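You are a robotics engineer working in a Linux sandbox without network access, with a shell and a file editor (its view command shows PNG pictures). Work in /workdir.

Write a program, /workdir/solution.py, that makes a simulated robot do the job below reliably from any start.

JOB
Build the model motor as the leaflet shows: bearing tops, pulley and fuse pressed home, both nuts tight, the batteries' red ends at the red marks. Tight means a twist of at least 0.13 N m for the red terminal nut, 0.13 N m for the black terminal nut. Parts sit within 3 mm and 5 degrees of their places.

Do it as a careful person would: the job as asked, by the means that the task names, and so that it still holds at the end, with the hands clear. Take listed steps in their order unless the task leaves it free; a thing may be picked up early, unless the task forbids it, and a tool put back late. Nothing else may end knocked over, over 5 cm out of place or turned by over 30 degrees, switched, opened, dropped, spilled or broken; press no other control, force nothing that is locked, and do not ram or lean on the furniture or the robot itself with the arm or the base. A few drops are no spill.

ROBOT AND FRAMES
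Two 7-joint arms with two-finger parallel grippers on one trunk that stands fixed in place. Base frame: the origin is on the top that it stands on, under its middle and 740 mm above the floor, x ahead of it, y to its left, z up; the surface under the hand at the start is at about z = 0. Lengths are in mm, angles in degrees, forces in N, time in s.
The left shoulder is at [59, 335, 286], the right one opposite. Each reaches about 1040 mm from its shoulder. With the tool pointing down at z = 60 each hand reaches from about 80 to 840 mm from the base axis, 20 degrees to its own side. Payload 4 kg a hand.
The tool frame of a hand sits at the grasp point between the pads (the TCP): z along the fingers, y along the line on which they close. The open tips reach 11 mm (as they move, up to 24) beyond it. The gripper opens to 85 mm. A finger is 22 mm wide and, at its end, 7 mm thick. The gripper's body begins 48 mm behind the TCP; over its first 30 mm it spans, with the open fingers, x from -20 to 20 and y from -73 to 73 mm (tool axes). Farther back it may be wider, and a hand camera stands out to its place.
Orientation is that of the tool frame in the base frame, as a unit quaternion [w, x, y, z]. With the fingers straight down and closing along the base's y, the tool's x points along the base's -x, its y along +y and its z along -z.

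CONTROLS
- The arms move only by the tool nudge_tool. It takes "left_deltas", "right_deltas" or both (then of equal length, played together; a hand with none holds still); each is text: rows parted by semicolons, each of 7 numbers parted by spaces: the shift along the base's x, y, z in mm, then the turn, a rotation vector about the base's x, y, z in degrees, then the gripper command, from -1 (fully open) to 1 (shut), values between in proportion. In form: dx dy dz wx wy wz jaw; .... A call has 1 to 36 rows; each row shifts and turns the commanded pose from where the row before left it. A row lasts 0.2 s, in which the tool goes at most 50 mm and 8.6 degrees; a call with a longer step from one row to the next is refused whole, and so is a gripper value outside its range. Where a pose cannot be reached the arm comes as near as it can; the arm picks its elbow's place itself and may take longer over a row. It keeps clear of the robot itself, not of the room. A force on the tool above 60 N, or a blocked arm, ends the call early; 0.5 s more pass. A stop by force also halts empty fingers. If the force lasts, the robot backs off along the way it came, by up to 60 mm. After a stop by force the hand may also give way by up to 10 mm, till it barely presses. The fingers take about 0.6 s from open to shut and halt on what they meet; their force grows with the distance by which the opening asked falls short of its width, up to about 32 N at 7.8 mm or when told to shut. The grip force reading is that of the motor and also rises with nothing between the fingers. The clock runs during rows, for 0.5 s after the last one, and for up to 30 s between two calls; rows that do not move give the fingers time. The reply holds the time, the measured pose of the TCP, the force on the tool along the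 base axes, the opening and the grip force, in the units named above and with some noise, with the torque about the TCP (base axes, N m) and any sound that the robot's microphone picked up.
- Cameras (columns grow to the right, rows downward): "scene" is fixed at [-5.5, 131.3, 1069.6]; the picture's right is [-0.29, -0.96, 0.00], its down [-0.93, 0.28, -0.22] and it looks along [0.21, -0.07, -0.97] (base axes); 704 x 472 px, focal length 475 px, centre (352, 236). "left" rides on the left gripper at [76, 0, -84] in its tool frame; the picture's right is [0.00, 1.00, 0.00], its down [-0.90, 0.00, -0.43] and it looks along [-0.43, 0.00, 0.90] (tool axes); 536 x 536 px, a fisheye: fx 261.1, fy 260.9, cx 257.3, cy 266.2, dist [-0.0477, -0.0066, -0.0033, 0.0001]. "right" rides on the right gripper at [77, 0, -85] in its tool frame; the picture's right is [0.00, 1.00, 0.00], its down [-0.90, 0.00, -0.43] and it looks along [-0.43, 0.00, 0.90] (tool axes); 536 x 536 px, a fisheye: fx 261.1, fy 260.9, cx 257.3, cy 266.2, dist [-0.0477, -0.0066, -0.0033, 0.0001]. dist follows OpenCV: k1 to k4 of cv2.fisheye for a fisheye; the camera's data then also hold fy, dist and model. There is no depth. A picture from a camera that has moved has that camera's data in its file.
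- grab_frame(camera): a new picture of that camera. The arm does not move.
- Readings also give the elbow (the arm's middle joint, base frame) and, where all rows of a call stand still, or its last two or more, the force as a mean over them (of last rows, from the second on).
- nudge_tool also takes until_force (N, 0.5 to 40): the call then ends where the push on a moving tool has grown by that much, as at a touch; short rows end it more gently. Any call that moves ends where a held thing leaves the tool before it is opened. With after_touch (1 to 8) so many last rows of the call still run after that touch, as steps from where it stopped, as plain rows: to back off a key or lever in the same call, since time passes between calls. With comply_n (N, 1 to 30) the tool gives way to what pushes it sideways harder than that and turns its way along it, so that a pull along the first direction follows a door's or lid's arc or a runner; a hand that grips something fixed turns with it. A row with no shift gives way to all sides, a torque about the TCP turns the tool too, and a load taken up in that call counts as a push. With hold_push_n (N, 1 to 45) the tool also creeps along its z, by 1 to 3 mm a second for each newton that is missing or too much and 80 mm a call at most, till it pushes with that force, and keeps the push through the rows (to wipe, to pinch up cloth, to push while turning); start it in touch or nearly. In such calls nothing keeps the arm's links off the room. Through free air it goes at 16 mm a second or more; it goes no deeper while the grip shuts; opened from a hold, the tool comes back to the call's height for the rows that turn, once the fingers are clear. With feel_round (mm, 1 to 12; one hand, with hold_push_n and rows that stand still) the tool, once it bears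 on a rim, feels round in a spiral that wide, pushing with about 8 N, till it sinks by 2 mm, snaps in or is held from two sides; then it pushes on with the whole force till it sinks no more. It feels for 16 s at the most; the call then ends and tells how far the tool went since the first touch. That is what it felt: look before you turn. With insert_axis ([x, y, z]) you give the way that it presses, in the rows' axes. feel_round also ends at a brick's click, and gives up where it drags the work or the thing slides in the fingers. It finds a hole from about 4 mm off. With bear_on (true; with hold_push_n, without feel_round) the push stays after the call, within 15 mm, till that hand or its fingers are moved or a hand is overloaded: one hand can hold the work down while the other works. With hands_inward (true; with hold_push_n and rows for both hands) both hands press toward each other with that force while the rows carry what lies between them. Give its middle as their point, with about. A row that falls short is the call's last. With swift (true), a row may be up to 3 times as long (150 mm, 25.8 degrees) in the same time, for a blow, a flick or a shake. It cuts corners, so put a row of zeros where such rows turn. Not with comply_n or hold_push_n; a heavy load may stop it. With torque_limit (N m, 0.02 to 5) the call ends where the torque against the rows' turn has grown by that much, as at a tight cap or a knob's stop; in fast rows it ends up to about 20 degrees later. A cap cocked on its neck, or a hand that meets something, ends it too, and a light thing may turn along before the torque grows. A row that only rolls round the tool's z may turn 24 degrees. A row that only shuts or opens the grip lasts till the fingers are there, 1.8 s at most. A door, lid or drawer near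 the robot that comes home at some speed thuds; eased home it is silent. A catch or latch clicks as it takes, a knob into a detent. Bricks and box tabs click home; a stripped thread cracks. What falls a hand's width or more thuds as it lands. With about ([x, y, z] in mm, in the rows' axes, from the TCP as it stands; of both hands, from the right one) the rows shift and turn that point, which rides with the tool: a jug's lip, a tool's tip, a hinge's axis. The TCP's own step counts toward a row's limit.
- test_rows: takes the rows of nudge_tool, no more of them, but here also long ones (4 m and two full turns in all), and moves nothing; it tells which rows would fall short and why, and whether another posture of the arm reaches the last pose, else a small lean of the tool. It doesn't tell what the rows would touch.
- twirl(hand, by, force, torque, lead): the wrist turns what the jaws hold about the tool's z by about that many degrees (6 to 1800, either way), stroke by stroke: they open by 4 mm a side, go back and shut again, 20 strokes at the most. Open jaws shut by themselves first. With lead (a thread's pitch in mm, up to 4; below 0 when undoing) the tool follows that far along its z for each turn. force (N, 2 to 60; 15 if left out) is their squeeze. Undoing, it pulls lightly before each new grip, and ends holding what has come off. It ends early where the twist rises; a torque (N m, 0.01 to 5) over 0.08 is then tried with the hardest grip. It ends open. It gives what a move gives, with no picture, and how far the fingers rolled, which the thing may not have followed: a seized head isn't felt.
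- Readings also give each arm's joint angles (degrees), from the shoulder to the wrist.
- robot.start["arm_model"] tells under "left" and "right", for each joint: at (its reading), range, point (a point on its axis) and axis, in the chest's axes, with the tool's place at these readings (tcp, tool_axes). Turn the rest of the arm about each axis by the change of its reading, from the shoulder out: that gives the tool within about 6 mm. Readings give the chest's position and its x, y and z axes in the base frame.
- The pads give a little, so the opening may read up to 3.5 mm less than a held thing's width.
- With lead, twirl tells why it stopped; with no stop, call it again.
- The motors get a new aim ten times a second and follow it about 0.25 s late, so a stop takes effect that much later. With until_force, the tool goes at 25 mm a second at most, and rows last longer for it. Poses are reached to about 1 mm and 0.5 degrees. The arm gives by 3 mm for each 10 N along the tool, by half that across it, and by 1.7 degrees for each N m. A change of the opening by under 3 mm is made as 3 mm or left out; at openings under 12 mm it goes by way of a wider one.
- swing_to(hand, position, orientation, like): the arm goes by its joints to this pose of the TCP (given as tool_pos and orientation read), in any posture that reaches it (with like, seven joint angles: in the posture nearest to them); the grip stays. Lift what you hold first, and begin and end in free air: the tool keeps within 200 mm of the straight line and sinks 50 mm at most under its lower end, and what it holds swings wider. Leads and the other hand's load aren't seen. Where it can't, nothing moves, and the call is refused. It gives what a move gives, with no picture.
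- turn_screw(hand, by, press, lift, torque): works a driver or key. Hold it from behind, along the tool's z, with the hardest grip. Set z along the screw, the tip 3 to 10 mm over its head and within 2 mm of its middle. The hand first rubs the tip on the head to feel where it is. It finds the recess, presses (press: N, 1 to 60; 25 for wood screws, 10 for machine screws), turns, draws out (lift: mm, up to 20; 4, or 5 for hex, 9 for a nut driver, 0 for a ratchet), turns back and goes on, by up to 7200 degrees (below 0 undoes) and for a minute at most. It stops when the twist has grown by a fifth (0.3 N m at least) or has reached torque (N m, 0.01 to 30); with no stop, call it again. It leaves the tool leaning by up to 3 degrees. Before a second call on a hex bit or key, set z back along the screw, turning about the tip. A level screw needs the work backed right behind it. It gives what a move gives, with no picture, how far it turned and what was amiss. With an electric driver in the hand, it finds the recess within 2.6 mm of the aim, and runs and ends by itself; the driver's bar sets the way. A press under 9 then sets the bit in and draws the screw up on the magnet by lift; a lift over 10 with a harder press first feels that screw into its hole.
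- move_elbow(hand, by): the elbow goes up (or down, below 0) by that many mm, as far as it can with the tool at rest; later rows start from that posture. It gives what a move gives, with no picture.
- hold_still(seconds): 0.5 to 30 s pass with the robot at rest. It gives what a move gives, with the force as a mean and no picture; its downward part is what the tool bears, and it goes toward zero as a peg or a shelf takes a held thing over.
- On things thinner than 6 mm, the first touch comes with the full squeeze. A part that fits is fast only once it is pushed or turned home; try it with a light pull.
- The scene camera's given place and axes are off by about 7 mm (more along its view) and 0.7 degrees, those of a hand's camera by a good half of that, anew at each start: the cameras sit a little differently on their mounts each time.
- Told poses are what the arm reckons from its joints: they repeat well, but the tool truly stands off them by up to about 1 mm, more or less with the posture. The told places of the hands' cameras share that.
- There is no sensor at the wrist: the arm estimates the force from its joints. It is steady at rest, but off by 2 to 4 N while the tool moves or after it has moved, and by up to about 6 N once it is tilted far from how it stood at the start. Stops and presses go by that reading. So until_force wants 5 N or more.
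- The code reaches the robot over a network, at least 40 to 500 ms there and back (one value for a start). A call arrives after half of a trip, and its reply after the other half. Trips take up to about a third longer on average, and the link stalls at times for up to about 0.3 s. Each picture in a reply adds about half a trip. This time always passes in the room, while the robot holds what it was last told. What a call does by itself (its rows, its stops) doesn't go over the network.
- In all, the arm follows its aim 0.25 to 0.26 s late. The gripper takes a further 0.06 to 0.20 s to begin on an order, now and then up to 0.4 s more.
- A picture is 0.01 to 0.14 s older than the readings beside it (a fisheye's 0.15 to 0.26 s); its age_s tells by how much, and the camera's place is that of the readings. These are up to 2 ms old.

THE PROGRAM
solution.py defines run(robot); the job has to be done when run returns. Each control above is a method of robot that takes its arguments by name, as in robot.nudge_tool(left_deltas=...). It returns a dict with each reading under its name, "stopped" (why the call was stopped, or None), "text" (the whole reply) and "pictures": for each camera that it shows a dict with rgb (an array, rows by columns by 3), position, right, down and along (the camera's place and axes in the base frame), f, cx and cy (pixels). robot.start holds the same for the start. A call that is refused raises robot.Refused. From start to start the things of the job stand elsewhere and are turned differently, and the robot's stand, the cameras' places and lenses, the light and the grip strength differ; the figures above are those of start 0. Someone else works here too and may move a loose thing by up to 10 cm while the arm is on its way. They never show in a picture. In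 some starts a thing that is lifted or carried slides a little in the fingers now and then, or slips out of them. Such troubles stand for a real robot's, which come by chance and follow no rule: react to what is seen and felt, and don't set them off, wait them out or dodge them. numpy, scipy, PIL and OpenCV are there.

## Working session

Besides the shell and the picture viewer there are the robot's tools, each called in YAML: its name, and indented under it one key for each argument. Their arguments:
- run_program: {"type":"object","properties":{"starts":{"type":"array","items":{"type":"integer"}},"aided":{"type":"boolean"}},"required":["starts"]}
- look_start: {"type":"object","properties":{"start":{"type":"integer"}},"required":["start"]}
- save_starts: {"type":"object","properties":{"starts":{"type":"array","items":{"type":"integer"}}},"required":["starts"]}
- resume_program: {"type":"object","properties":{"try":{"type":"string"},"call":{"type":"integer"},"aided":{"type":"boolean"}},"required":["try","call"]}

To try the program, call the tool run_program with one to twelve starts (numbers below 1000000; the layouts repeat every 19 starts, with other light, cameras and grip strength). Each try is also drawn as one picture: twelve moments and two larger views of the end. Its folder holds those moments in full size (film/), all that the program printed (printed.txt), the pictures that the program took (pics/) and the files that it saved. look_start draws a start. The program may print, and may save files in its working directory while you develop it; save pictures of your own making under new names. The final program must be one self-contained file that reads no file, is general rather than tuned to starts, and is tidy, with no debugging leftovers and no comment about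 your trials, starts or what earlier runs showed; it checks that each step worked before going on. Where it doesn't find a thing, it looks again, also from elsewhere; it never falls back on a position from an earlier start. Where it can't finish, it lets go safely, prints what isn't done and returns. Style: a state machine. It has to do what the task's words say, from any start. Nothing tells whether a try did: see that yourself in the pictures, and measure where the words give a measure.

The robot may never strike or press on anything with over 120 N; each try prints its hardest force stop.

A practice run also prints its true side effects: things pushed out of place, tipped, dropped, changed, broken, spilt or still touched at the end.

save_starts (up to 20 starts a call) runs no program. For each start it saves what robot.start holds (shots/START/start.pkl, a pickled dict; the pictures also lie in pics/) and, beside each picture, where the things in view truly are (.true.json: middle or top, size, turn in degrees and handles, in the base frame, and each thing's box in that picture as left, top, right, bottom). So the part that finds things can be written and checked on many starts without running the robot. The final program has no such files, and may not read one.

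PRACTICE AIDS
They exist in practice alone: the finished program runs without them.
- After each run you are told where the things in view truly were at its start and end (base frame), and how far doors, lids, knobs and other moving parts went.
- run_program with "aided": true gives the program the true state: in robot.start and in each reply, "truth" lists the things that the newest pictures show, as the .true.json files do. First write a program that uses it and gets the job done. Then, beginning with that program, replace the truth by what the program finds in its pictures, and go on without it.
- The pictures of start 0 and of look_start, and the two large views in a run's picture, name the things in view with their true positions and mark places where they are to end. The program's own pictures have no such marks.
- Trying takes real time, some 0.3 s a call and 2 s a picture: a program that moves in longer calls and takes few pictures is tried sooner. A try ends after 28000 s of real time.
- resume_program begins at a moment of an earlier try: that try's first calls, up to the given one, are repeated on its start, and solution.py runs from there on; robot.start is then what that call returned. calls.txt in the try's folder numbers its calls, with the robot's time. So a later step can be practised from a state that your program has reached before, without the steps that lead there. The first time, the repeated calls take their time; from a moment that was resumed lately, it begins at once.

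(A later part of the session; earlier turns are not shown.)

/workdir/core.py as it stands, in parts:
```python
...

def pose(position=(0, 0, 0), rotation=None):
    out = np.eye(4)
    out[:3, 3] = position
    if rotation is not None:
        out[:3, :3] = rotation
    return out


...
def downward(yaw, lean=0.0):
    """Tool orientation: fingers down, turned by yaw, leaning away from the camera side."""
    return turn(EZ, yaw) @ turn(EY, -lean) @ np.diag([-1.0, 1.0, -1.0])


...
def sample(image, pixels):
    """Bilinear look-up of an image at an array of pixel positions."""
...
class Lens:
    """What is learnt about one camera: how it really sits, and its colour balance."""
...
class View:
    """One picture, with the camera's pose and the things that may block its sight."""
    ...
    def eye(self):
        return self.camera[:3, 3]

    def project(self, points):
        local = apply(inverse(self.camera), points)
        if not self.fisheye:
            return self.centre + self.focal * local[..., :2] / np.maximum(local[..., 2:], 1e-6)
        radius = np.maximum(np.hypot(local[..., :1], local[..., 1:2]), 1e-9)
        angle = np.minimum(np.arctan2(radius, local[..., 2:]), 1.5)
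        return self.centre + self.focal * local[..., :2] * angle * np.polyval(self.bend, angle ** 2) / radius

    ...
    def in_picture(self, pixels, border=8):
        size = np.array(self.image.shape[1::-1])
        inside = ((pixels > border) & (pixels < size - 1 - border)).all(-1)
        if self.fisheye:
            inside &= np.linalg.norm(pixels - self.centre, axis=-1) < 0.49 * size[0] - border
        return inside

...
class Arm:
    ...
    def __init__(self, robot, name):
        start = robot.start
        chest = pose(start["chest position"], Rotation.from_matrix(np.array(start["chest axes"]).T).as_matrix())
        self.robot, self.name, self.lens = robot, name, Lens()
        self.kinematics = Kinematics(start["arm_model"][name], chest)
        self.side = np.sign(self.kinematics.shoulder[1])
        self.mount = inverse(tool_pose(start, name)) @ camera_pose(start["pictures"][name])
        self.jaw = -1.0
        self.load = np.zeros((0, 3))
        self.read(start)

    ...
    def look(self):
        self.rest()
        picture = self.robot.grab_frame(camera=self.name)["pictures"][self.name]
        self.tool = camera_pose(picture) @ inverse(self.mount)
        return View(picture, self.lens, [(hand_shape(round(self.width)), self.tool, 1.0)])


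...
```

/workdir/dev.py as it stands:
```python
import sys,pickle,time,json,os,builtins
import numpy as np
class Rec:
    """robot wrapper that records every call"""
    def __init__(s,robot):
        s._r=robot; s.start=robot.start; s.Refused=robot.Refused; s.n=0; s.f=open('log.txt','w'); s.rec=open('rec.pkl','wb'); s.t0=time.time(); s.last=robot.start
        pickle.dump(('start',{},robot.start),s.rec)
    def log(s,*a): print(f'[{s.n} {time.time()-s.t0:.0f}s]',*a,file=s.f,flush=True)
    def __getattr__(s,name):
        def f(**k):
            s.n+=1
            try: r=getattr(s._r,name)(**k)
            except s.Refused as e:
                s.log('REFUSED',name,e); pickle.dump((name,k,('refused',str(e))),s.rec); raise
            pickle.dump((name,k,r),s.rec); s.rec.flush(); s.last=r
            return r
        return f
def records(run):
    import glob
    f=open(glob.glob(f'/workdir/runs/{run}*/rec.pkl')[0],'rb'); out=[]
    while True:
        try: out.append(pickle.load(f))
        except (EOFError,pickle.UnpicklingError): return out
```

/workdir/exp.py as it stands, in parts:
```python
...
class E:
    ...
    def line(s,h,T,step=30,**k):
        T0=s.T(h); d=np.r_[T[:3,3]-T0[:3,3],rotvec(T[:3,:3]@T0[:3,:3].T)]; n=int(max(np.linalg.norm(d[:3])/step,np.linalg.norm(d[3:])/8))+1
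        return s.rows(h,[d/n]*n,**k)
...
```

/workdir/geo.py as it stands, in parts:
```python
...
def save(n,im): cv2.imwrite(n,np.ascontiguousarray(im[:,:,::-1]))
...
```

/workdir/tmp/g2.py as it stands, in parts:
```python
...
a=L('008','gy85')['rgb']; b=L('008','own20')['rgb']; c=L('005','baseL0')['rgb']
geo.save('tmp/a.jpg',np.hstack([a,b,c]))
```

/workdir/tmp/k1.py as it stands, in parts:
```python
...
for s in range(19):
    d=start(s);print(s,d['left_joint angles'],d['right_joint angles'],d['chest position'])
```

```bash
cd /workdir; grep -h -E "trouble|REFUSED" runs/010*/log.txt | cut -c1-200; tail -qn1 runs/010*/log.txt; cat runs/010_start22/log.txt
```

```text
[71 46s] calib right 2.24 115 [ 0.35 -0.29 -0.89]
[71 52s] calib right 2.26 115 [ 0.35 -0.29 -0.89]
[71 50s] calib right 3.32 -150 [-0.29  0.5  -0.82]
[81 54s] calib right 2.28 85 [ 0.16 -0.42 -0.89]
[73 51s] calib right 3.14 0 [-0.   -0.57 -0.82]
[71 51s] calib right 2.25 115 [ 0.35 -0.29 -0.89]
[75 56s] calib right 2.3 180 [ 0.    0.21 -0.98]
[79 54s] calib right 2.5 180 [ 0.    0.21 -0.98]
[71 53s] calib right 2.21 115 [ 0.35 -0.29 -0.89]
[74 51s] calib right 3.13 0 [-0.   -0.57 -0.82]
[71 56s] calib right 2.27 115 [ 0.35 -0.29 -0.89]
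[75 53s] calib right 2.22 180 [ 0.    0.21 -0.98]
[5 5s] survey left (330, 130) ok 0.83
[8 7s] survey left (120, 150) ok 1.99
[11 9s] survey left (310, 370) ok 1.07
[16 12s] calib left 1.11 150 [ 0.  0. -1.]
[22 15s] calib left 2.2 55 [-0.08 -0.44 -0.89]
[28 18s] calib left 2.39 5 [ 0.42 -0.16 -0.89]
[34 24s] calib left 3.11 -145 [-0.44 -0.08 -0.89]
[39 27s] calib left 2.67 -60 [-0.18 -0.1  -0.98]
[45 32s] survey right (330, -130) ok 1.0
[48 35s] survey right (120, -150) ok 1.7
[51 37s] survey right (300, -370) ok 1.41
[54 40s] survey right (150, -520) ok 1.73
[57 41s] survey right (330, -600) ok 0.72
[61 43s] calib right 1.04 30 [ 0.  0. -1.]
[66 46s] calib right 1.86 -95 [-0.16  0.42 -0.89]
[71 49s] calib right 2.45 -145 [-0.44 -0.08 -0.89]
[76 52s] calib right 2.89 -30 [-0.29 -0.5  -0.82]
[81 54s] calib right 2.28 85 [ 0.16 -0.42 -0.89]
```

```bash
cd /workdir; python3 - <<'E'
from dev import *
from core import *
import geo
R=records('010_start19')
for i,(n,k,r) in enumerate(R):
    if i>=72 and n!='grab_frame': print(i,n,{a:(np.round(b).tolist() if a in('position','like') else str(b)[:50]) for a,b in k.items() if a!='orientation'},r['right_tool_pos'],r['right_wrist_force'],r['right_ft_torque'],r['right_joint angles'],r['right_elbow'])
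def mosaic(run):
    R=records(run); P=[r['pictures'][k['camera']] for n,k,r in R if n=='grab_frame' and k['camera']!='scene']
    x,y=np.meshgrid(np.arange(800,-150,-2.),np.arange(800,-1100,-2.),indexing='ij'); G=np.stack([x,y,0*x],-1).reshape(-1,3)
    best=np.zeros(len(G)); out=np.zeros((len(G),3))
    for p in P[:3]+P[8:-5]:
        v=View(p,Lens()); px=v.project(G); ok=v.in_picture(px)&((px[:,1]<300)|((px[:,1]<395)&(abs(px[:,0]-257)<70)))
        q=ok*(v.eye[2]/np.linalg.norm(G-v.eye,axis=1)); m=q>best; out[m]=sample(v.image,px[m]); best=np.maximum(best,q)
    im=out.reshape(*x.shape,3).astype(np.uint8)
    for a in range(-1000,800,100): cv2.line(im,((800-a)//2,0),((800-a)//2,12),(255,0,0),1); cv2.putText(im,str(a),((800-a)//2-15,25),0,.4,(255,0,0))
    for a in range(-100,800,100): cv2.line(im,(0,(800-a)//2),(12,(800-a)//2),(255,0,0),1); cv2.putText(im,str(a),(14,(800-a)//2+4),0,.4,(255,0,0))
    return im
geo.save('tmp/a.jpg',np.vstack([np.hstack([mosaic(f'010_start{s}') for s in ss]) for ss in ((19,22),(21,30))]))
E
```

```text
72 nudge_tool {'right_deltas': '0.000 0.000 41.263 0.000 0.000 0.000 -1.000'} [277.1, 78.2, 147.4] [-0.4, -0.1, -0.3] [0.19, 0.09, -0.13] [77.4, 38.1, 0.0, 89.7, 25.8, 67.1, 117.4] [121.9, -78.0, 617.0]
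73 swing_to {'hand': 'right', 'position': [447.0, -340.0, 291.0], 'like': [8.0, 17.0, 0.0, 92.0, 13.0, 79.0, 91.0]} [447.3, -339.8, 291.6] [-0.3, 0.8, -0.7] [-0.09, 0.14, 0.12] [7.6, 16.6, -0.5, 91.3, 12.4, 79.3, 90.8] [179.8, -319.0, 688.9]
74 swing_to {'hand': 'right', 'position': [207.0, -592.0, 330.0], 'like': [-61.0, -1.0, 0.0, 103.0, 0.0, 78.0, 61.0]} [226.8, -570.5, 333.6] [20.4, 35.8, 6.3] [-1.76, 0.93, 0.93] [-44.1, -3.9, 11.0, 105.4, 0.4, 76.4, 57.3] [35.9, -315.2, 705.9]
```

View /workdir/tmp/a.jpg

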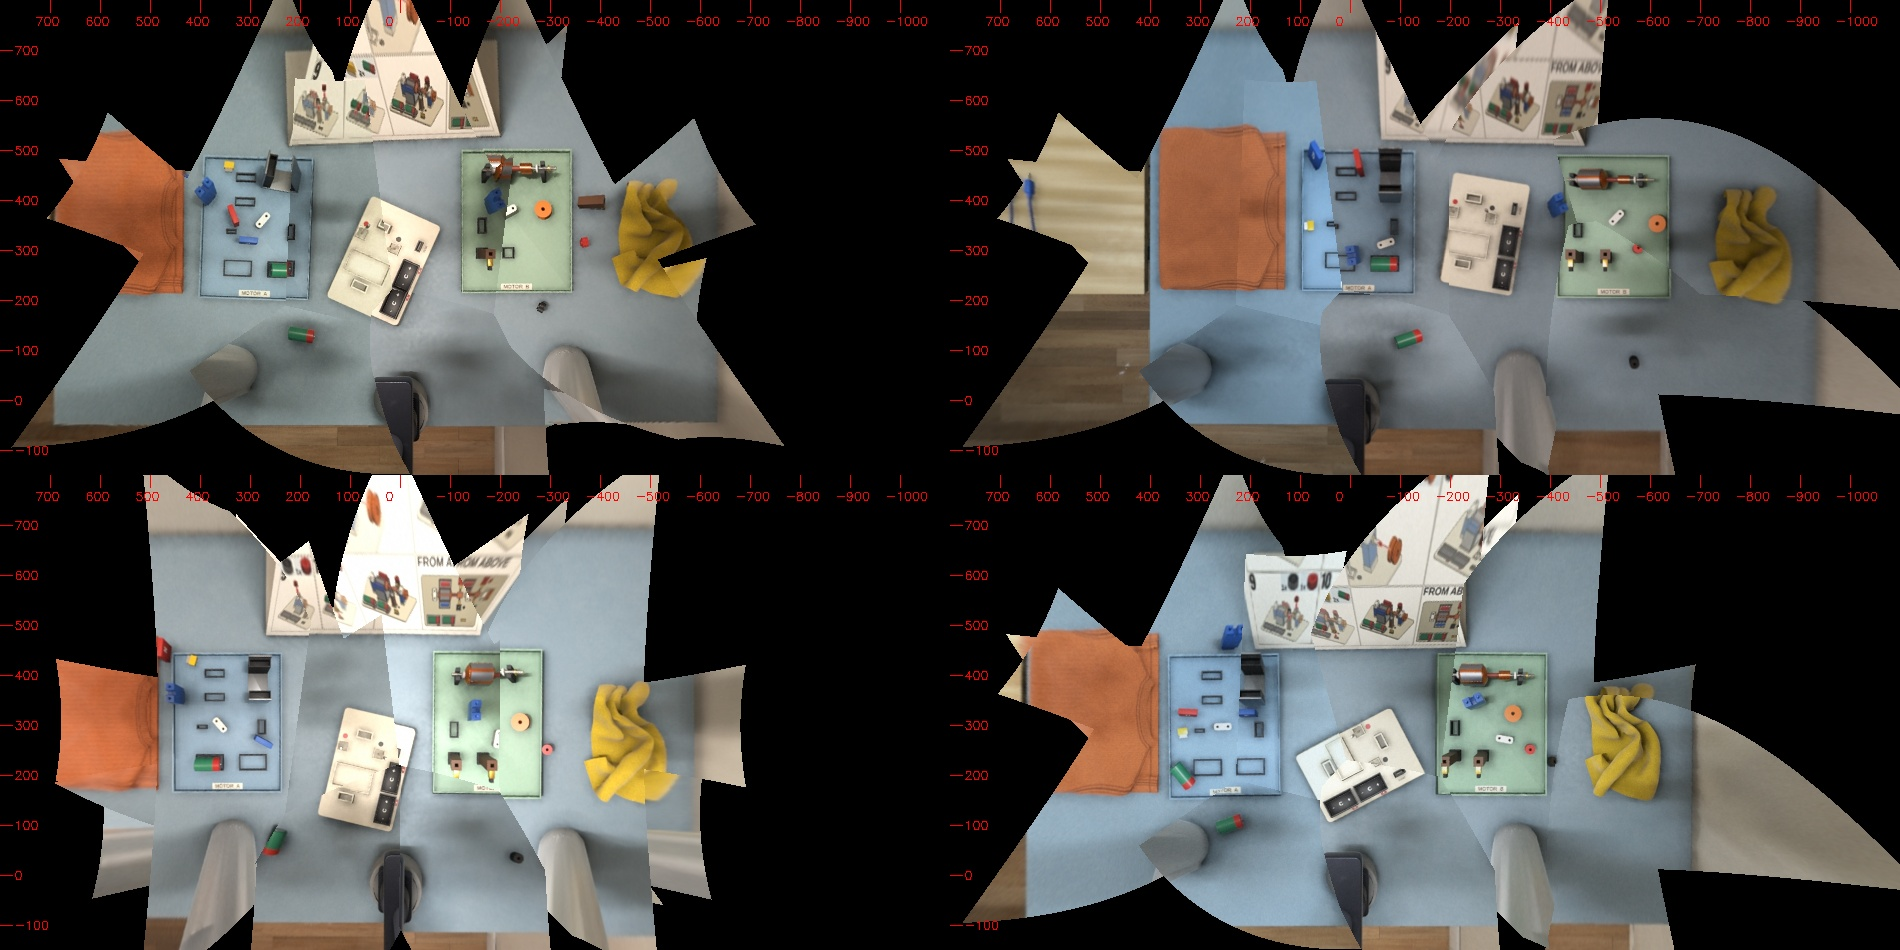

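```bash
cd /workdir && ls && wc -l src/*.py && cat src/a_geom.py src/b_kin.py
```

```text
__pycache__
build.py
core.py
dev.py
dimfit.py
exp.py
geo.py
lib0.py
lib1.py
mot.py
pics
runs
shots
solution.py
src
start0
tmp
truth.py
   94 src/a_geom.py
   97 src/b_kin.py
  225 src/c_shape.py
  200 src/d_view.py
  152 src/e_kit.py
  159 src/g_arm.py
  149 src/h_room.py
 1076 total
import itertools
from collections import namedtuple
from functools import cached_property, lru_cache

import cv2
import numpy as np
from scipy.spatial.distance import cdist
from scipy.spatial.transform import Rotation

# ---------------------------------------------------------------------------
# Geometry: poses are 4 x 4 matrices, lengths are in mm and angles in degrees
# ---------------------------------------------------------------------------

EX, EY, EZ = np.eye(3)


def unit(v):
    v = np.asarray(v, float)
    return v / np.maximum(np.linalg.norm(v, axis=-1, keepdims=True), 1e-12)


def turn(axis, angle):
    return Rotation.from_rotvec(unit(axis) * np.radians(angle)).as_matrix()


def pose(position=(0, 0, 0), rotation=None):
    out = np.eye(4)
    out[:3, 3] = position
    if rotation is not None:
        out[:3, :3] = rotation
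    return out


def inverse(frame):
    rotation = frame[:3, :3].T
    return pose(-rotation @ frame[:3, 3], rotation)


def apply(frame, points):
    return np.asarray(points, float) @ frame[:3, :3].T + frame[:3, 3]


def shifted(frame, by):
    return pose(frame[:3, 3] + by, frame[:3, :3])


def twist(vector):
    """The pose given by a shift (mm) and a rotation vector (radians)."""
    return pose(vector[:3], Rotation.from_rotvec(vector[3:]).as_matrix())


def rotvec(rotation):
    return Rotation.from_matrix(rotation).as_rotvec(degrees=True)


def gap(a, b):
    """Distance and angle between two poses."""
    return (float(np.linalg.norm(a[:3, 3] - b[:3, 3])),
            float(np.linalg.norm(rotvec(a[:3, :3] @ b[:3, :3].T))))


def axes(y, z):
    """The rotation whose z axis is z and whose y axis is nearest to y."""
    z = unit(z)
    x = unit(np.cross(y, z))
    return np.column_stack([x, np.cross(z, x), z])


def downward(yaw, lean=0.0):
    """Tool orientation: fingers down, turned by yaw, leaning away from the camera side."""
    return turn(EZ, yaw) @ turn(EY, -lean) @ np.diag([-1.0, 1.0, -1.0])


def heading(vector):
    return float(np.degrees(np.arctan2(vector[1], vector[0])))


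def wrap(angle):
    return (angle + 180.0) % 360.0 - 180.0


def between(a, b, share):
    """The pose part of the way along the straight move from a to b."""
    rotation = Rotation.from_rotvec(share * rotvec(b[:3, :3] @ a[:3, :3].T), degrees=True)
    return pose(a[:3, 3] + share * (b[:3, 3] - a[:3, 3]), rotation.as_matrix() @ a[:3, :3])


def slope(a, b=EZ):
    """The angle between two unit vectors."""
    return np.degrees(np.arccos(np.clip(np.dot(a, b), -1, 1)))


def corners(low, high):
    return np.array(list(itertools.product(*zip(low, high))), float)


# ---------------------------------------------------------------------------
# Arm kinematics
# ---------------------------------------------------------------------------

def spin(axis, angles):
    """Rotation matrices about one axis, for an array of angles in radians."""
    k = np.cross(np.eye(3), axis)
    return (np.eye(3) + np.sin(angles)[:, None, None] * k
            + (1 - np.cos(angles))[:, None, None] * (k @ k))


class Kinematics:
    """Forward and inverse kinematics of one arm, built from the robot's own arm model."""

    def __init__(self, model, chest):
        self.at = np.array(model["at"], float)
        self.limits = np.array(model["range"], float)
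        self.points = apply(chest, model["point"])
        self.axes = unit(model["axis"]) @ chest[:3, :3].T
        tool = Rotation.from_matrix(np.array(model["tool_axes"]).T).as_matrix()
        self.tool = chest @ pose(model["tcp"], tool)
        tool, points, directions = (a[0] for a in self.forward(np.zeros((1, 7))))
        self.signs = np.sign(directions[:, 1] + directions[:, 2])
        self.shoulder = np.array([*points[0, :2], points[1, 2]])
        self.upper = points[3, 2] - points[1, 2]
        self.fore = points[5, 2] - points[3, 2]
        self.hand = tool[2, 3] - points[5, 2]
        self.flange = tool[:3, :3]

    def forward(self, joints):
        """Tool poses, joint places and joint axes for rows of joint angles."""
        angles = np.radians(np.atleast_2d(joints) - self.at)
        frame = np.tile(np.eye(4), (len(angles), 1, 1))
        step = frame.copy()
        points, directions = [], []
        for i, (point, axis) in enumerate(zip(self.points, self.axes)):
            points.append(frame[:, :3, :3] @ point + frame[:, :3, 3])
            directions.append(frame[:, :3, :3] @ axis)
            step[:, :3, :3] = spin(axis, angles[:, i])
            step[:, :3, 3] = point - step[:, :3, :3] @ point
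            frame = frame @ step
        return frame @ self.tool, np.stack(points, 1), np.stack(directions, 1)

    def postures(self, tools, swivels):
        """Joint angles for tool poses, the elbow swung out of the vertical plane by swivels.

        A pose that is out of reach gives NaN."""
        tools = np.asarray(tools).reshape(-1, 4, 4)
        swivels = np.radians(np.broadcast_to(swivels, len(tools)))[:, None]
        reach = tools[:, :3, 3] - self.hand * tools[:, :3, 2] - self.shoulder
        length = np.linalg.norm(reach, axis=1, keepdims=True)
        line = reach / length
        along = (self.upper ** 2 - self.fore ** 2 + length ** 2) / (2 * length)
        height = np.sqrt(np.maximum(self.upper ** 2 - along ** 2, 1.0))
        side = unit(np.cross(line, EZ))
        up = np.cross(side, line)
        elbow = along * line + height * (np.cos(swivels) * up + np.sin(swivels) * side)
        ahead = np.where((elbow[:, :2] * line[:, :2]).sum(1) < 0, -1.0, 1.0)
        q1 = np.arctan2(ahead * elbow[:, 1], ahead * elbow[:, 0])
        q2 = np.arctan2(ahead * np.hypot(elbow[:, 0], elbow[:, 1]), elbow[:, 2])
        frame = spin(EZ, q1) @ spin(EY, q2)
        fore = np.einsum("nji,nj->ni", frame, reach - elbow)
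        q3 = np.arctan2(fore[:, 1], fore[:, 0])
        q4 = np.arctan2(np.hypot(fore[:, 0], fore[:, 1]), fore[:, 2])
        frame = frame @ spin(EZ, q3) @ spin(EY, q4)
        wrist = frame.transpose(0, 2, 1) @ tools[:, :3, :3] @ self.flange.T
        flip = np.where(wrist[:, 0, 2] < -0.5 * np.abs(wrist[:, 1, 2]), -1.0, 1.0)
        q5 = np.arctan2(flip * wrist[:, 1, 2], flip * wrist[:, 0, 2])
        q6 = flip * np.arccos(np.clip(wrist[:, 2, 2], -1, 1))
        q7 = np.arctan2(flip * wrist[:, 2, 1], -flip * wrist[:, 2, 0])
        joints = np.degrees(np.stack([q1, q2, q3, q4, q5, q6, q7], 1)) * self.signs
        joints, error = self.follow(joints, tools)
        joints[error > 0.5] = np.nan
        return joints

    def follow(self, joints, tools, rounds=3):
        """Move joints by the least amount that puts the tool at the given poses."""
        joints = np.array(joints, float).reshape(-1, 7)
        tools = np.asarray(tools).reshape(-1, 4, 4)
        for i in range(rounds + 1):
            now, points, directions = self.forward(joints)
            rotation = Rotation.from_matrix(tools[:, :3, :3] @ now[:, :3, :3].transpose(0, 2, 1))
            error = np.hstack([tools[:, :3, 3] - now[:, :3, 3], 300 * rotation.as_rotvec()])
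            if i == rounds:
                break
            lever = now[:, None, :3, 3] - points
            jacobian = np.concatenate([np.cross(directions, lever), 300 * directions], 2)
            normal = jacobian.transpose(0, 2, 1) @ jacobian + 25 * np.eye(6)
            step = (jacobian @ np.linalg.solve(normal, error[..., None]))[..., 0]
            joints += np.clip(np.degrees(step), -20, 20)
        return joints, np.linalg.norm(error, axis=1)

    def slack(self, joints):
        """How far each joint is from the nearer end of its range."""
        return np.minimum(joints - self.limits[:, 0], self.limits[:, 1] - joints)
```

```bash
cd /workdir && cat src/c_shape.py src/d_view.py
```

```text
# ---------------------------------------------------------------------------
# Solid models: unions of boxes and cylinders, with their edges and skin
# ---------------------------------------------------------------------------

def ticks(low, high, spacing):
    count = max(1, int(round((high - low) / spacing)))
    return low + (np.arange(count) + 0.5) * (high - low) / count


class Box:
    """A box between the given x, y and z bounds; its upright edges may be rounded."""

    def __init__(self, x, y, z, colour, corner=0.0):
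        self.low, self.high = np.sort(np.array([x, y, z], float), axis=1).T
        self.colour, self.corner = colour, corner

    def contains(self, points, margin=0.0):
        inside = ((points > self.low - margin) & (points < self.high + margin)).all(-1)
        if self.corner:
            out = np.maximum(self.low + self.corner - points, points - self.high + self.corner)
            inside &= np.linalg.norm(np.maximum(out[..., :2], 0), axis=-1) < self.corner + margin
        return inside

    def edges(self, spacing):
        """Rows of (point, normal of one face, normal of the other)."""
        rows, eye, ends = [], np.eye(3), (self.low, self.high)
        for a in range(2 if self.corner else 3):
            b, c = (a + 1) % 3, (a + 2) % 3
            for i, j in np.ndindex(2, 2):
                for t in ticks(self.low[a] + self.corner, self.high[a] - self.corner, spacing):
                    rows.append([eye[a] * t + eye[b] * ends[i][b] + eye[c] * ends[j][c],
                                 eye[b] * (2 * i - 1), eye[c] * (2 * j - 1)])
        if self.corner:
            middle, half = (self.low + self.high) / 2, (self.high - self.low) / 2
            for angle in ticks(0, 2 * np.pi, np.pi / 4):
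                out = np.array([np.cos(angle), np.sin(angle), 0])
                point = middle + np.sign(out) * (half - self.corner) + out * self.corner
                rows += [[point + EZ * half * side, out, EZ * side] for side in (-1, 1)]
        return rows

    def skin(self, spacing):
        """Rows of (point, normal)."""
        rows, eye = [], np.eye(3)
        for a in range(3):
            b, c = (a + 1) % 3, (a + 2) % 3
            for u in ticks(self.low[b], self.high[b], spacing):
                for v in ticks(self.low[c], self.high[c], spacing):
                    rows += [[eye[a] * end[a] + eye[b] * u + eye[c] * v, eye[a] * side]
                             for end, side in ((self.low, -1), (self.high, 1))]
        return rows


class Cylinder:
    """A cylinder along the x, y or z axis (0, 1 or 2) through a point."""

    def __init__(self, axis, span, radius, colour, through=(0, 0, 0)):
        self.axis, self.radius, self.colour = axis, radius, colour
        self.across = [(axis + 1) % 3, (axis + 2) % 3]
        self.middle = np.array(through, float)
        self.middle[axis] = np.mean(span)
        half = np.full(3, float(radius))
        half[axis] = abs(span[1] - span[0]) / 2
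        self.low, self.high = self.middle - half, self.middle + half

    def contains(self, points):
        radial = np.linalg.norm((points - self.middle)[..., self.across], axis=-1)
        along = points[..., self.axis]
        return (radial < self.radius) & (along > self.low[self.axis]) & (along < self.high[self.axis])

    def spokes(self, radius, spacing):
        angles = ticks(0, 2 * np.pi, min(spacing / radius, 0.8))
        out = np.zeros((len(angles), 3))
        out[:, self.across] = np.column_stack([np.cos(angles), np.sin(angles)])
        return out

    def faces(self):
        axis = np.eye(3)[self.axis]
        return [(self.middle + axis * (self.high - self.middle) * side, axis * side) for side in (-1, 1)]

    def edges(self, spacing):
        return [[centre + out * self.radius, out, normal]
                for centre, normal in self.faces() for out in self.spokes(self.radius, spacing)]

    def skin(self, spacing):
        axis = np.eye(3)[self.axis]
        rows = [[self.middle + axis * (t - self.middle[self.axis]) + out * self.radius, out]
                for t in ticks(self.low[self.axis], self.high[self.axis], spacing)
                for out in self.spokes(self.radius, spacing)]
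        return rows + [[centre + out * radius, normal] for centre, normal in self.faces()
                       for radius in ticks(0, self.radius, spacing)
                       for out in self.spokes(radius, spacing)]

    def flanks(self, eye, spacing):
        """Points and normals on the two lines where sight from the eye grazes the cylinder."""
        axis = np.eye(3)[self.axis]
        toward = (eye - self.middle) * (1 - axis)
        cosine = min(self.radius / max(np.linalg.norm(toward), 1e-6), 1.0)
        toward = unit(toward)
        sideways = np.cross(axis, toward) * np.sqrt(1 - cosine ** 2)
        along = ticks(self.low[self.axis], self.high[self.axis], spacing) - self.middle[self.axis]
        normals = np.repeat([cosine * toward + sideways, cosine * toward - sideways], len(along), 0)
        return self.middle + np.tile(along, 2)[:, None] * axis + self.radius * normals, normals


def walls(centre, inner, thickness, z, colour):
    """The four walls round a rectangular pocket."""
    (x, y), a, b = centre, inner[0] / 2, inner[1] / 2
    t = thickness
    return ([Box((x + s * a, x + s * (a + t)), (y - b, y + b), z, colour) for s in (-1, 1)]
            + [Box((x - a - t, x + a + t), (y + s * b, y + s * (b + t)), z, colour) for s in (-1, 1)])


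def disc(centre, radius, normal, colour):
    """A round patch on a face: a printed dot or the mouth of a hole."""
    axis = int(np.argmax(np.abs(normal)))
    return Cylinder(axis, (centre[axis], centre[axis] + 0.04 * normal[axis]), radius, colour, centre)


class Shape:
    """A union of solids, with sample points on its edges and on its skin."""

    def __init__(self, solids, spacing=2.0):
        self.solids, self.spacing = solids, spacing
        self.colours = np.array([s.colour for s in solids])
        self.bounds = np.array([[s.low, s.high] for s in solids])
        self.low, self.high = self.bounds[:, 0].min(0), self.bounds[:, 1].max(0)
        self.middle = (self.low + self.high) / 2
        self.radius = float(np.linalg.norm(self.high - self.middle))

    def owner(self, points):
        """Index of the solid that holds each point, or -1."""
        found = np.full(points.shape[:-1], -1)
        for i, solid in enumerate(self.solids):
            found[solid.contains(points)] = i
        return found

    @cached_property
    def edges(self):
        """Points where the union has a crease or changes colour, tangents, and ways out."""
        rows = [s.edges(self.spacing) for s in self.solids]
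        index = np.repeat(np.arange(len(rows)), [len(r) for r in rows])
        point, first, second = np.array(sum(rows, [])).transpose(1, 0, 2)
        a, b, c = (self.owner(point + 0.1 * side) for side in (first - second, second - first, first + second))
        convex = (a < 0) & (b < 0) & (c < 0)
        concave = (c >= 0) & ((a < 0) != (b < 0))
        seam = (c < 0) & ((a < 0) != (b < 0)) & (self.colours[np.maximum(a, b)] != self.colours[index])
        free = (first + second) * (c < 0)[:, None] + (first - second) * ((a < 0) * 1 - (b < 0))[:, None]
        keep = convex | concave | seam
        return point[keep], np.cross(first, second)[keep], unit(free)[keep]

    @cached_property
    def skin(self):
        """Points on the surface, their normals and their colours."""
        rows = [s.skin(1.5 * self.spacing) for s in self.solids]
        point, normal = np.array(sum(rows, [])).transpose(1, 0, 2)
        under = self.owner(point - 0.01 * normal)
        keep = (self.owner(point + 0.01 * normal) < 0) & (under >= 0)
        return point[keep], normal[keep], self.colours[under[keep]]

    @cached_property
    def cloud(self):
        return np.vstack([self.edges[0], self.skin[0]])

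    def entries(self, eye, way, margin=0.0):
        """For rays eye + t * way: the t at which each enters each solid (inf if it does not),
        and the axis of the flat face that it enters by (3 for a cylinder's side)."""
        way = np.where(np.abs(way) < 1e-9, 1e-9, way)
        near, far = [], []
        for k in range(3):
            a = (self.bounds[:, 0, k] - margin - eye[k]) / way[:, k, None]
            b = (self.bounds[:, 1, k] + margin - eye[k]) / way[:, k, None]
            near.append(np.minimum(a, b))
            far.append(np.maximum(a, b))
        enter = np.maximum(np.maximum(near[0], near[1]), near[2])
        leave = np.minimum(np.minimum(far[0], far[1]), far[2])
        face = np.where(enter == near[0], 0, np.where(enter == near[1], 1, 2))
        for i, s in enumerate(self.solids):
            if isinstance(s, Cylinder):
                start, flat = (eye - s.middle)[s.across], way[:, s.across]
                square = (flat ** 2).sum(1)
                nearest = -(flat @ start) / square
                half = np.sqrt(np.maximum(nearest ** 2 - (start @ start - (s.radius + margin) ** 2) / square, 0))
                face[nearest - half > enter[:, i], i] = 3
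                enter[:, i] = np.maximum(enter[:, i], nearest - half)
                leave[:, i] = np.minimum(leave[:, i], nearest + half)
            elif s.corner:
                inside = eye + way * (enter[:, i] + 0.3 * np.minimum(leave[:, i] - enter[:, i], 0.005))[:, None]
                middle = eye + way * ((enter[:, i] + leave[:, i]) / 2)[:, None]
                leave[~(s.contains(inside, margin) | s.contains(middle, margin)), i] = -1
        return np.where((enter < leave) & (leave > 0), enter, np.inf), face

    def hides(self, eye, points, margin=0.0):
        """Which points are hidden from the eye by this shape, grown by a margin."""
        return self.entries(eye, points - eye, margin)[0].min(1) < 1

    def cast(self, eye, points):
        """Colour and normal of the surface seen in the direction of each point ('' for none)."""
        way = points - eye
        enter, face = self.entries(eye, way)
        rows, first = np.arange(len(way)), enter.argmin(1)
        enter, face = enter[rows, first], face[rows, first]
        hit = np.isfinite(enter)
        normal = -np.sign(way) * np.vstack([np.eye(3), np.zeros(3)])[face]
        for i, s in enumerate(self.solids):
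            side = hit & (first == i) & (face == 3)
            if side.any():
                normal[side] = unit((eye + enter[side, None] * way[side] - s.middle) * (np.arange(3) != s.axis))
        return np.where(hit, self.colours[first], ""), normal

    def outline(self, eye):
        """The edge samples seen from the eye: points, tangents and directions across the edge."""
        point, tangent, free = ([v] for v in self.edges)
        for s in self.solids:
            if isinstance(s, Cylinder):
                flank, normal = s.flanks(eye, self.spacing)
                point.append(flank)
                free.append(normal)
                tangent.append(np.tile(np.eye(3)[s.axis], (len(flank), 1)))
        point, free, tangent = map(np.concatenate, (point, free, tangent))
        seen = ~self.hides(eye, point + 0.1 * free)
        point, free, tangent = point[seen], free[seen], tangent[seen]
        across = unit(np.cross(tangent, point - eye))
        return point, tangent, across * np.where((across * free).sum(1) < 0, -1.0, 1.0)[:, None]


# ---------------------------------------------------------------------------
# Pictures, and fitting a shape's pose to the edges in them
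# ---------------------------------------------------------------------------

SHINY = {"metal", "hole"}


def sample(image, pixels):
    """Bilinear look-up of an image at an array of pixel positions."""
    flat = pixels.reshape(-1, 2).astype(np.float32)
    padded = np.resize(flat, (len(flat) // 256 + 1, 256, 2))
    values = cv2.remap(image, padded, None, cv2.INTER_LINEAR, borderMode=cv2.BORDER_REPLICATE)
    values = values.reshape(-1, *image.shape[2:])[:len(flat)]
    return values.reshape(*pixels.shape[:-1], *image.shape[2:])


def camera_pose(picture):
    directions = np.column_stack([picture["right"], picture["down"], picture["along"]])
    return pose(picture["position"], Rotation.from_matrix(directions).as_matrix())


class Lens:
    """What is learnt about one camera: how it really sits, and its colour balance."""

    def __init__(self):
        self.correction = np.eye(4)
        self.balance = np.ones(3)


class View:
    """One picture, with the camera's pose and the things that may block its sight."""

    def __init__(self, picture, lens, blockers=()):
        self.image = np.asarray(picture["rgb"], np.float32)
        self.told, self.lens, self.blockers = camera_pose(picture), lens, blockers
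        self.focal = np.array([picture["f"], picture.get("fy", picture["f"])], float)
        self.centre = np.array([picture["cx"], picture["cy"]], float)
        self.fisheye = picture.get("model") == "fisheye"
        self.bend = np.append(np.array(picture.get("dist", np.zeros(4)), float)[::-1], 1.0)

    @property
    def camera(self):
        return self.told @ self.lens.correction

    @property
    def eye(self):
        return self.camera[:3, 3]

    def project(self, points):
        local = apply(inverse(self.camera), points)
        if not self.fisheye:
            return self.centre + self.focal * local[..., :2] / np.maximum(local[..., 2:], 1e-6)
        radius = np.maximum(np.hypot(local[..., :1], local[..., 1:2]), 1e-9)
        angle = np.minimum(np.arctan2(radius, local[..., 2:]), 1.5)
        return self.centre + self.focal * local[..., :2] * angle * np.polyval(self.bend, angle ** 2) / radius

    def rays(self, pixels):
        flat = (np.asarray(pixels, float) - self.centre) / self.focal
        if not self.fisheye:
            return unit(np.concatenate([flat, np.ones_like(flat[..., :1])], -1)) @ self.camera[:3, :3].T
        bent = np.maximum(np.linalg.norm(flat, axis=-1, keepdims=True), 1e-9)
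        angle = bent
        for _ in range(6):
            angle = np.minimum(bent / np.polyval(self.bend, angle ** 2), 1.5)
        return np.concatenate([flat * np.sin(angle) / bent, np.cos(angle)], -1) @ self.camera[:3, :3].T

    def at_height(self, pixels, z):
        rays = self.rays(pixels)
        return self.eye + rays * ((z - self.eye[2]) / np.minimum(rays[..., 2:], -1e-3))

    def in_picture(self, pixels, border=8):
        size = np.array(self.image.shape[1::-1])
        inside = ((pixels > border) & (pixels < size - 1 - border)).all(-1)
        if self.fisheye:
            inside &= np.linalg.norm(pixels - self.centre, axis=-1) < 0.49 * size[0] - border
        return inside

    def sees(self, points, others=()):
        """Which points are in the picture and not behind a blocker or one of the others."""
        seen = self.in_picture(self.project(points))
        for shape, frame, margin in [*self.blockers, *others]:
            back = inverse(frame)
            eye, local = apply(back, self.eye), apply(back, points)
            aside = np.linalg.norm(np.cross(unit(local - eye), shape.middle - eye), axis=1)
            doubtful = seen & (aside < shape.radius + 2 * margin)
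            if doubtful.any():
                seen[doubtful] = ~shape.hides(eye, local[doubtful], margin)
        return seen


def find_edges(image, pixels, normals, expected, reach):
    """Look along each normal for the nearest strong change in the expected direction of colour.

    Gives its offset in pixels and its strength."""
    steps = np.arange(-reach - 1.5, reach + 1.6, 0.5)
    along = np.column_stack([-normals[:, 1], normals[:, 0]])
    line = pixels[:, None] + steps[:, None] * normals[:, None]
    profile = sum(sample(image, line + k * along[:, None]) for k in (-1, 0, 1)) / 3
    profile = (profile * expected[:, None]).sum(2)
    rise = np.maximum(profile[:, 4:] + profile[:, 3:-1] - profile[:, 1:-3] - profile[:, :-4], 0) / 3
    before, here, after = rise[:, :-2], rise[:, 1:-1], rise[:, 2:]
    offsets = steps[3:-3]
    merit = np.where((here >= before) & (here > after), np.sqrt(here), 0) / (1 + (offsets / reach) ** 2)
    rows, best = np.arange(len(pixels)), merit.argmax(1)
    before, here, after = before[rows, best], here[rows, best], after[rows, best]
    fine = 0.25 * (before - after) / np.minimum(before - 2 * here + after, -1e-6)
    return offsets[best] + np.clip(fine, -0.5, 0.5), np.where(merit[rows, best] > 0, here, 0)


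def shade(normals, frame):
    """Rough brightness of faces that are lit from above."""
    return 0.58 + 0.42 * np.maximum(normals @ frame[2, :3], -0.3)


class Contour:
    """The edges and faces of a shape that one view should show at about a given pose."""

    def __init__(self, shape, frame, view, others=()):
        eye = apply(inverse(frame), view.eye)
        point, tangent, across = shape.outline(eye)
        keep = view.sees(apply(frame, point + 0.6 * across), others)
        self.view, self.point, self.tangent, self.across = view, point[keep], tangent[keep], across[keep]
        self.sides = [shape.cast(eye, self.point + s * self.across) for s in (-0.3, 0.3)]
        skin, normal, _ = shape.skin
        facing = (unit(eye - skin) * normal).sum(1) > 0.2
        facing[facing] = ~shape.hides(eye, (skin + 0.1 * normal)[facing])
        facing[facing] = view.sees(apply(frame, skin[facing]), others)
        self.skin, self.skin_normal, self.skin_colour = (v[facing] for v in shape.skin)

    def place(self, frame):
        """Points in space, their pixels, the normals in the picture, and the pixels that each
        point moves along its normal for a shift along x, y and z."""
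        points = apply(frame, self.point)
        pixels = self.view.project(points)
        rates = (self.view.project(points[:, None] + 0.1 * np.eye(3)) - pixels[:, None]) / 0.1
        along, across = (np.einsum("nk,nkp->np", v @ frame[:3, :3].T, rates) for v in (self.tangent, self.across))
        normals = unit(np.column_stack([-along[:, 1], along[:, 0]]))
        normals *= np.where((normals * across).sum(1) < 0, -1.0, 1.0)[:, None]
        return points, pixels, normals, np.einsum("nkp,np->nk", rates, normals)

    def contrast(self, frame, pixels, normals, reach):
        """The change of colour to be expected across each edge.

        Matt faces take the colour that the picture shows for their material, shaded by their
        slope; background and shiny faces are read from the picture beside the edge."""
        image = self.view.image
        seen = sample(image, self.view.project(apply(frame, self.skin))) / shade(self.skin_normal, frame)[:, None]
        materials = {name: np.median(seen[self.skin_colour == name], axis=0)
                     for name in set(self.skin_colour) - SHINY}
        tones = []
        for sign, (colour, normal) in zip((-1, 1), self.sides):
            tone = sample(image, pixels + sign * (1 + reach) * normals)
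            for name, material in materials.items():
                tone[colour == name] = material * shade(normal[colour == name], frame)[:, None]
            tones.append(tone)
        return tones[1] - tones[0]

    def measure(self, frame, pivot, reach):
        """For each edge sample: how it moves with the pose, with a spread of bright into dark and
        with a swelling of the shape; then its offset, its weight, and how plain it should be."""
        points, pixels, normals, rates = self.place(frame)
        contrast = self.contrast(frame, pixels, normals, reach)
        offsets, strength = find_edges(self.view.image, pixels, normals, unit(contrast), reach)
        expected = np.clip(np.linalg.norm(contrast, axis=1) / 30 - 0.3, 0, 1)
        jacobian = np.column_stack([rates, np.cross(points - pivot, rates),
                                    np.tanh(2 * unit(contrast).sum(1)), self.sides[1][0] == ""])
        return jacobian, offsets, expected * np.clip(strength / 15 - 0.15, 0, 1), expected


Fit = namedtuple("Fit", "frame support contours")


def fit(shape, frame, views, spread, reaches, others=(), prior=None, basis=np.eye(3)):
    """Move a shape onto the edges that the views show.

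    spread holds three shifts and three turns, along and about the axes of basis, by which the
    pose may well differ from the prior; reaches are the search widths in pixels, round by round.
    support tells what share of the expected edges was found."""
    prior = frame if prior is None else prior
    contours = [c for c in (Contour(shape, frame, v, others) for v in views) if len(c.point) > 5]
    if not contours:
        return Fit(frame, 0.0, contours)
    both = np.kron(np.eye(2), basis)
    stiffness = np.diag(np.full(8, 15.0))
    stiffness[:6, :6] = both @ np.diag(np.r_[spread[:3], np.radians(spread[3:])] ** -2.0) @ both.T
    for reach in reaches:
        pivot = apply(frame, shape.middle)
        jacobian, offsets, weights, expected = map(
            np.concatenate, zip(*(c.measure(frame, pivot, reach) for c in contours)))
        home = np.r_[apply(prior, shape.middle) - pivot, np.radians(rotvec(prior[:3, :3] @ frame[:3, :3].T)), 0, 0]
        step, misses = np.zeros(8), offsets
        for softness in (1.0, 0.6, 0.4, 0.3, 0.25, 0.25):
            weighted = jacobian.T * weights / (1 + (misses / (softness * reach)) ** 2)
            step = np.linalg.solve(weighted @ jacobian + stiffness, weighted @ offsets + stiffness @ home)
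            misses = offsets - jacobian @ step
        frame = pose(pivot) @ twist(step[:6]) @ pose(-pivot) @ frame
    support = (np.minimum(2 * weights, expected) * np.exp(-misses ** 2)).sum() / (expected.sum() + 3)
    return Fit(frame, float(support), contours)
```

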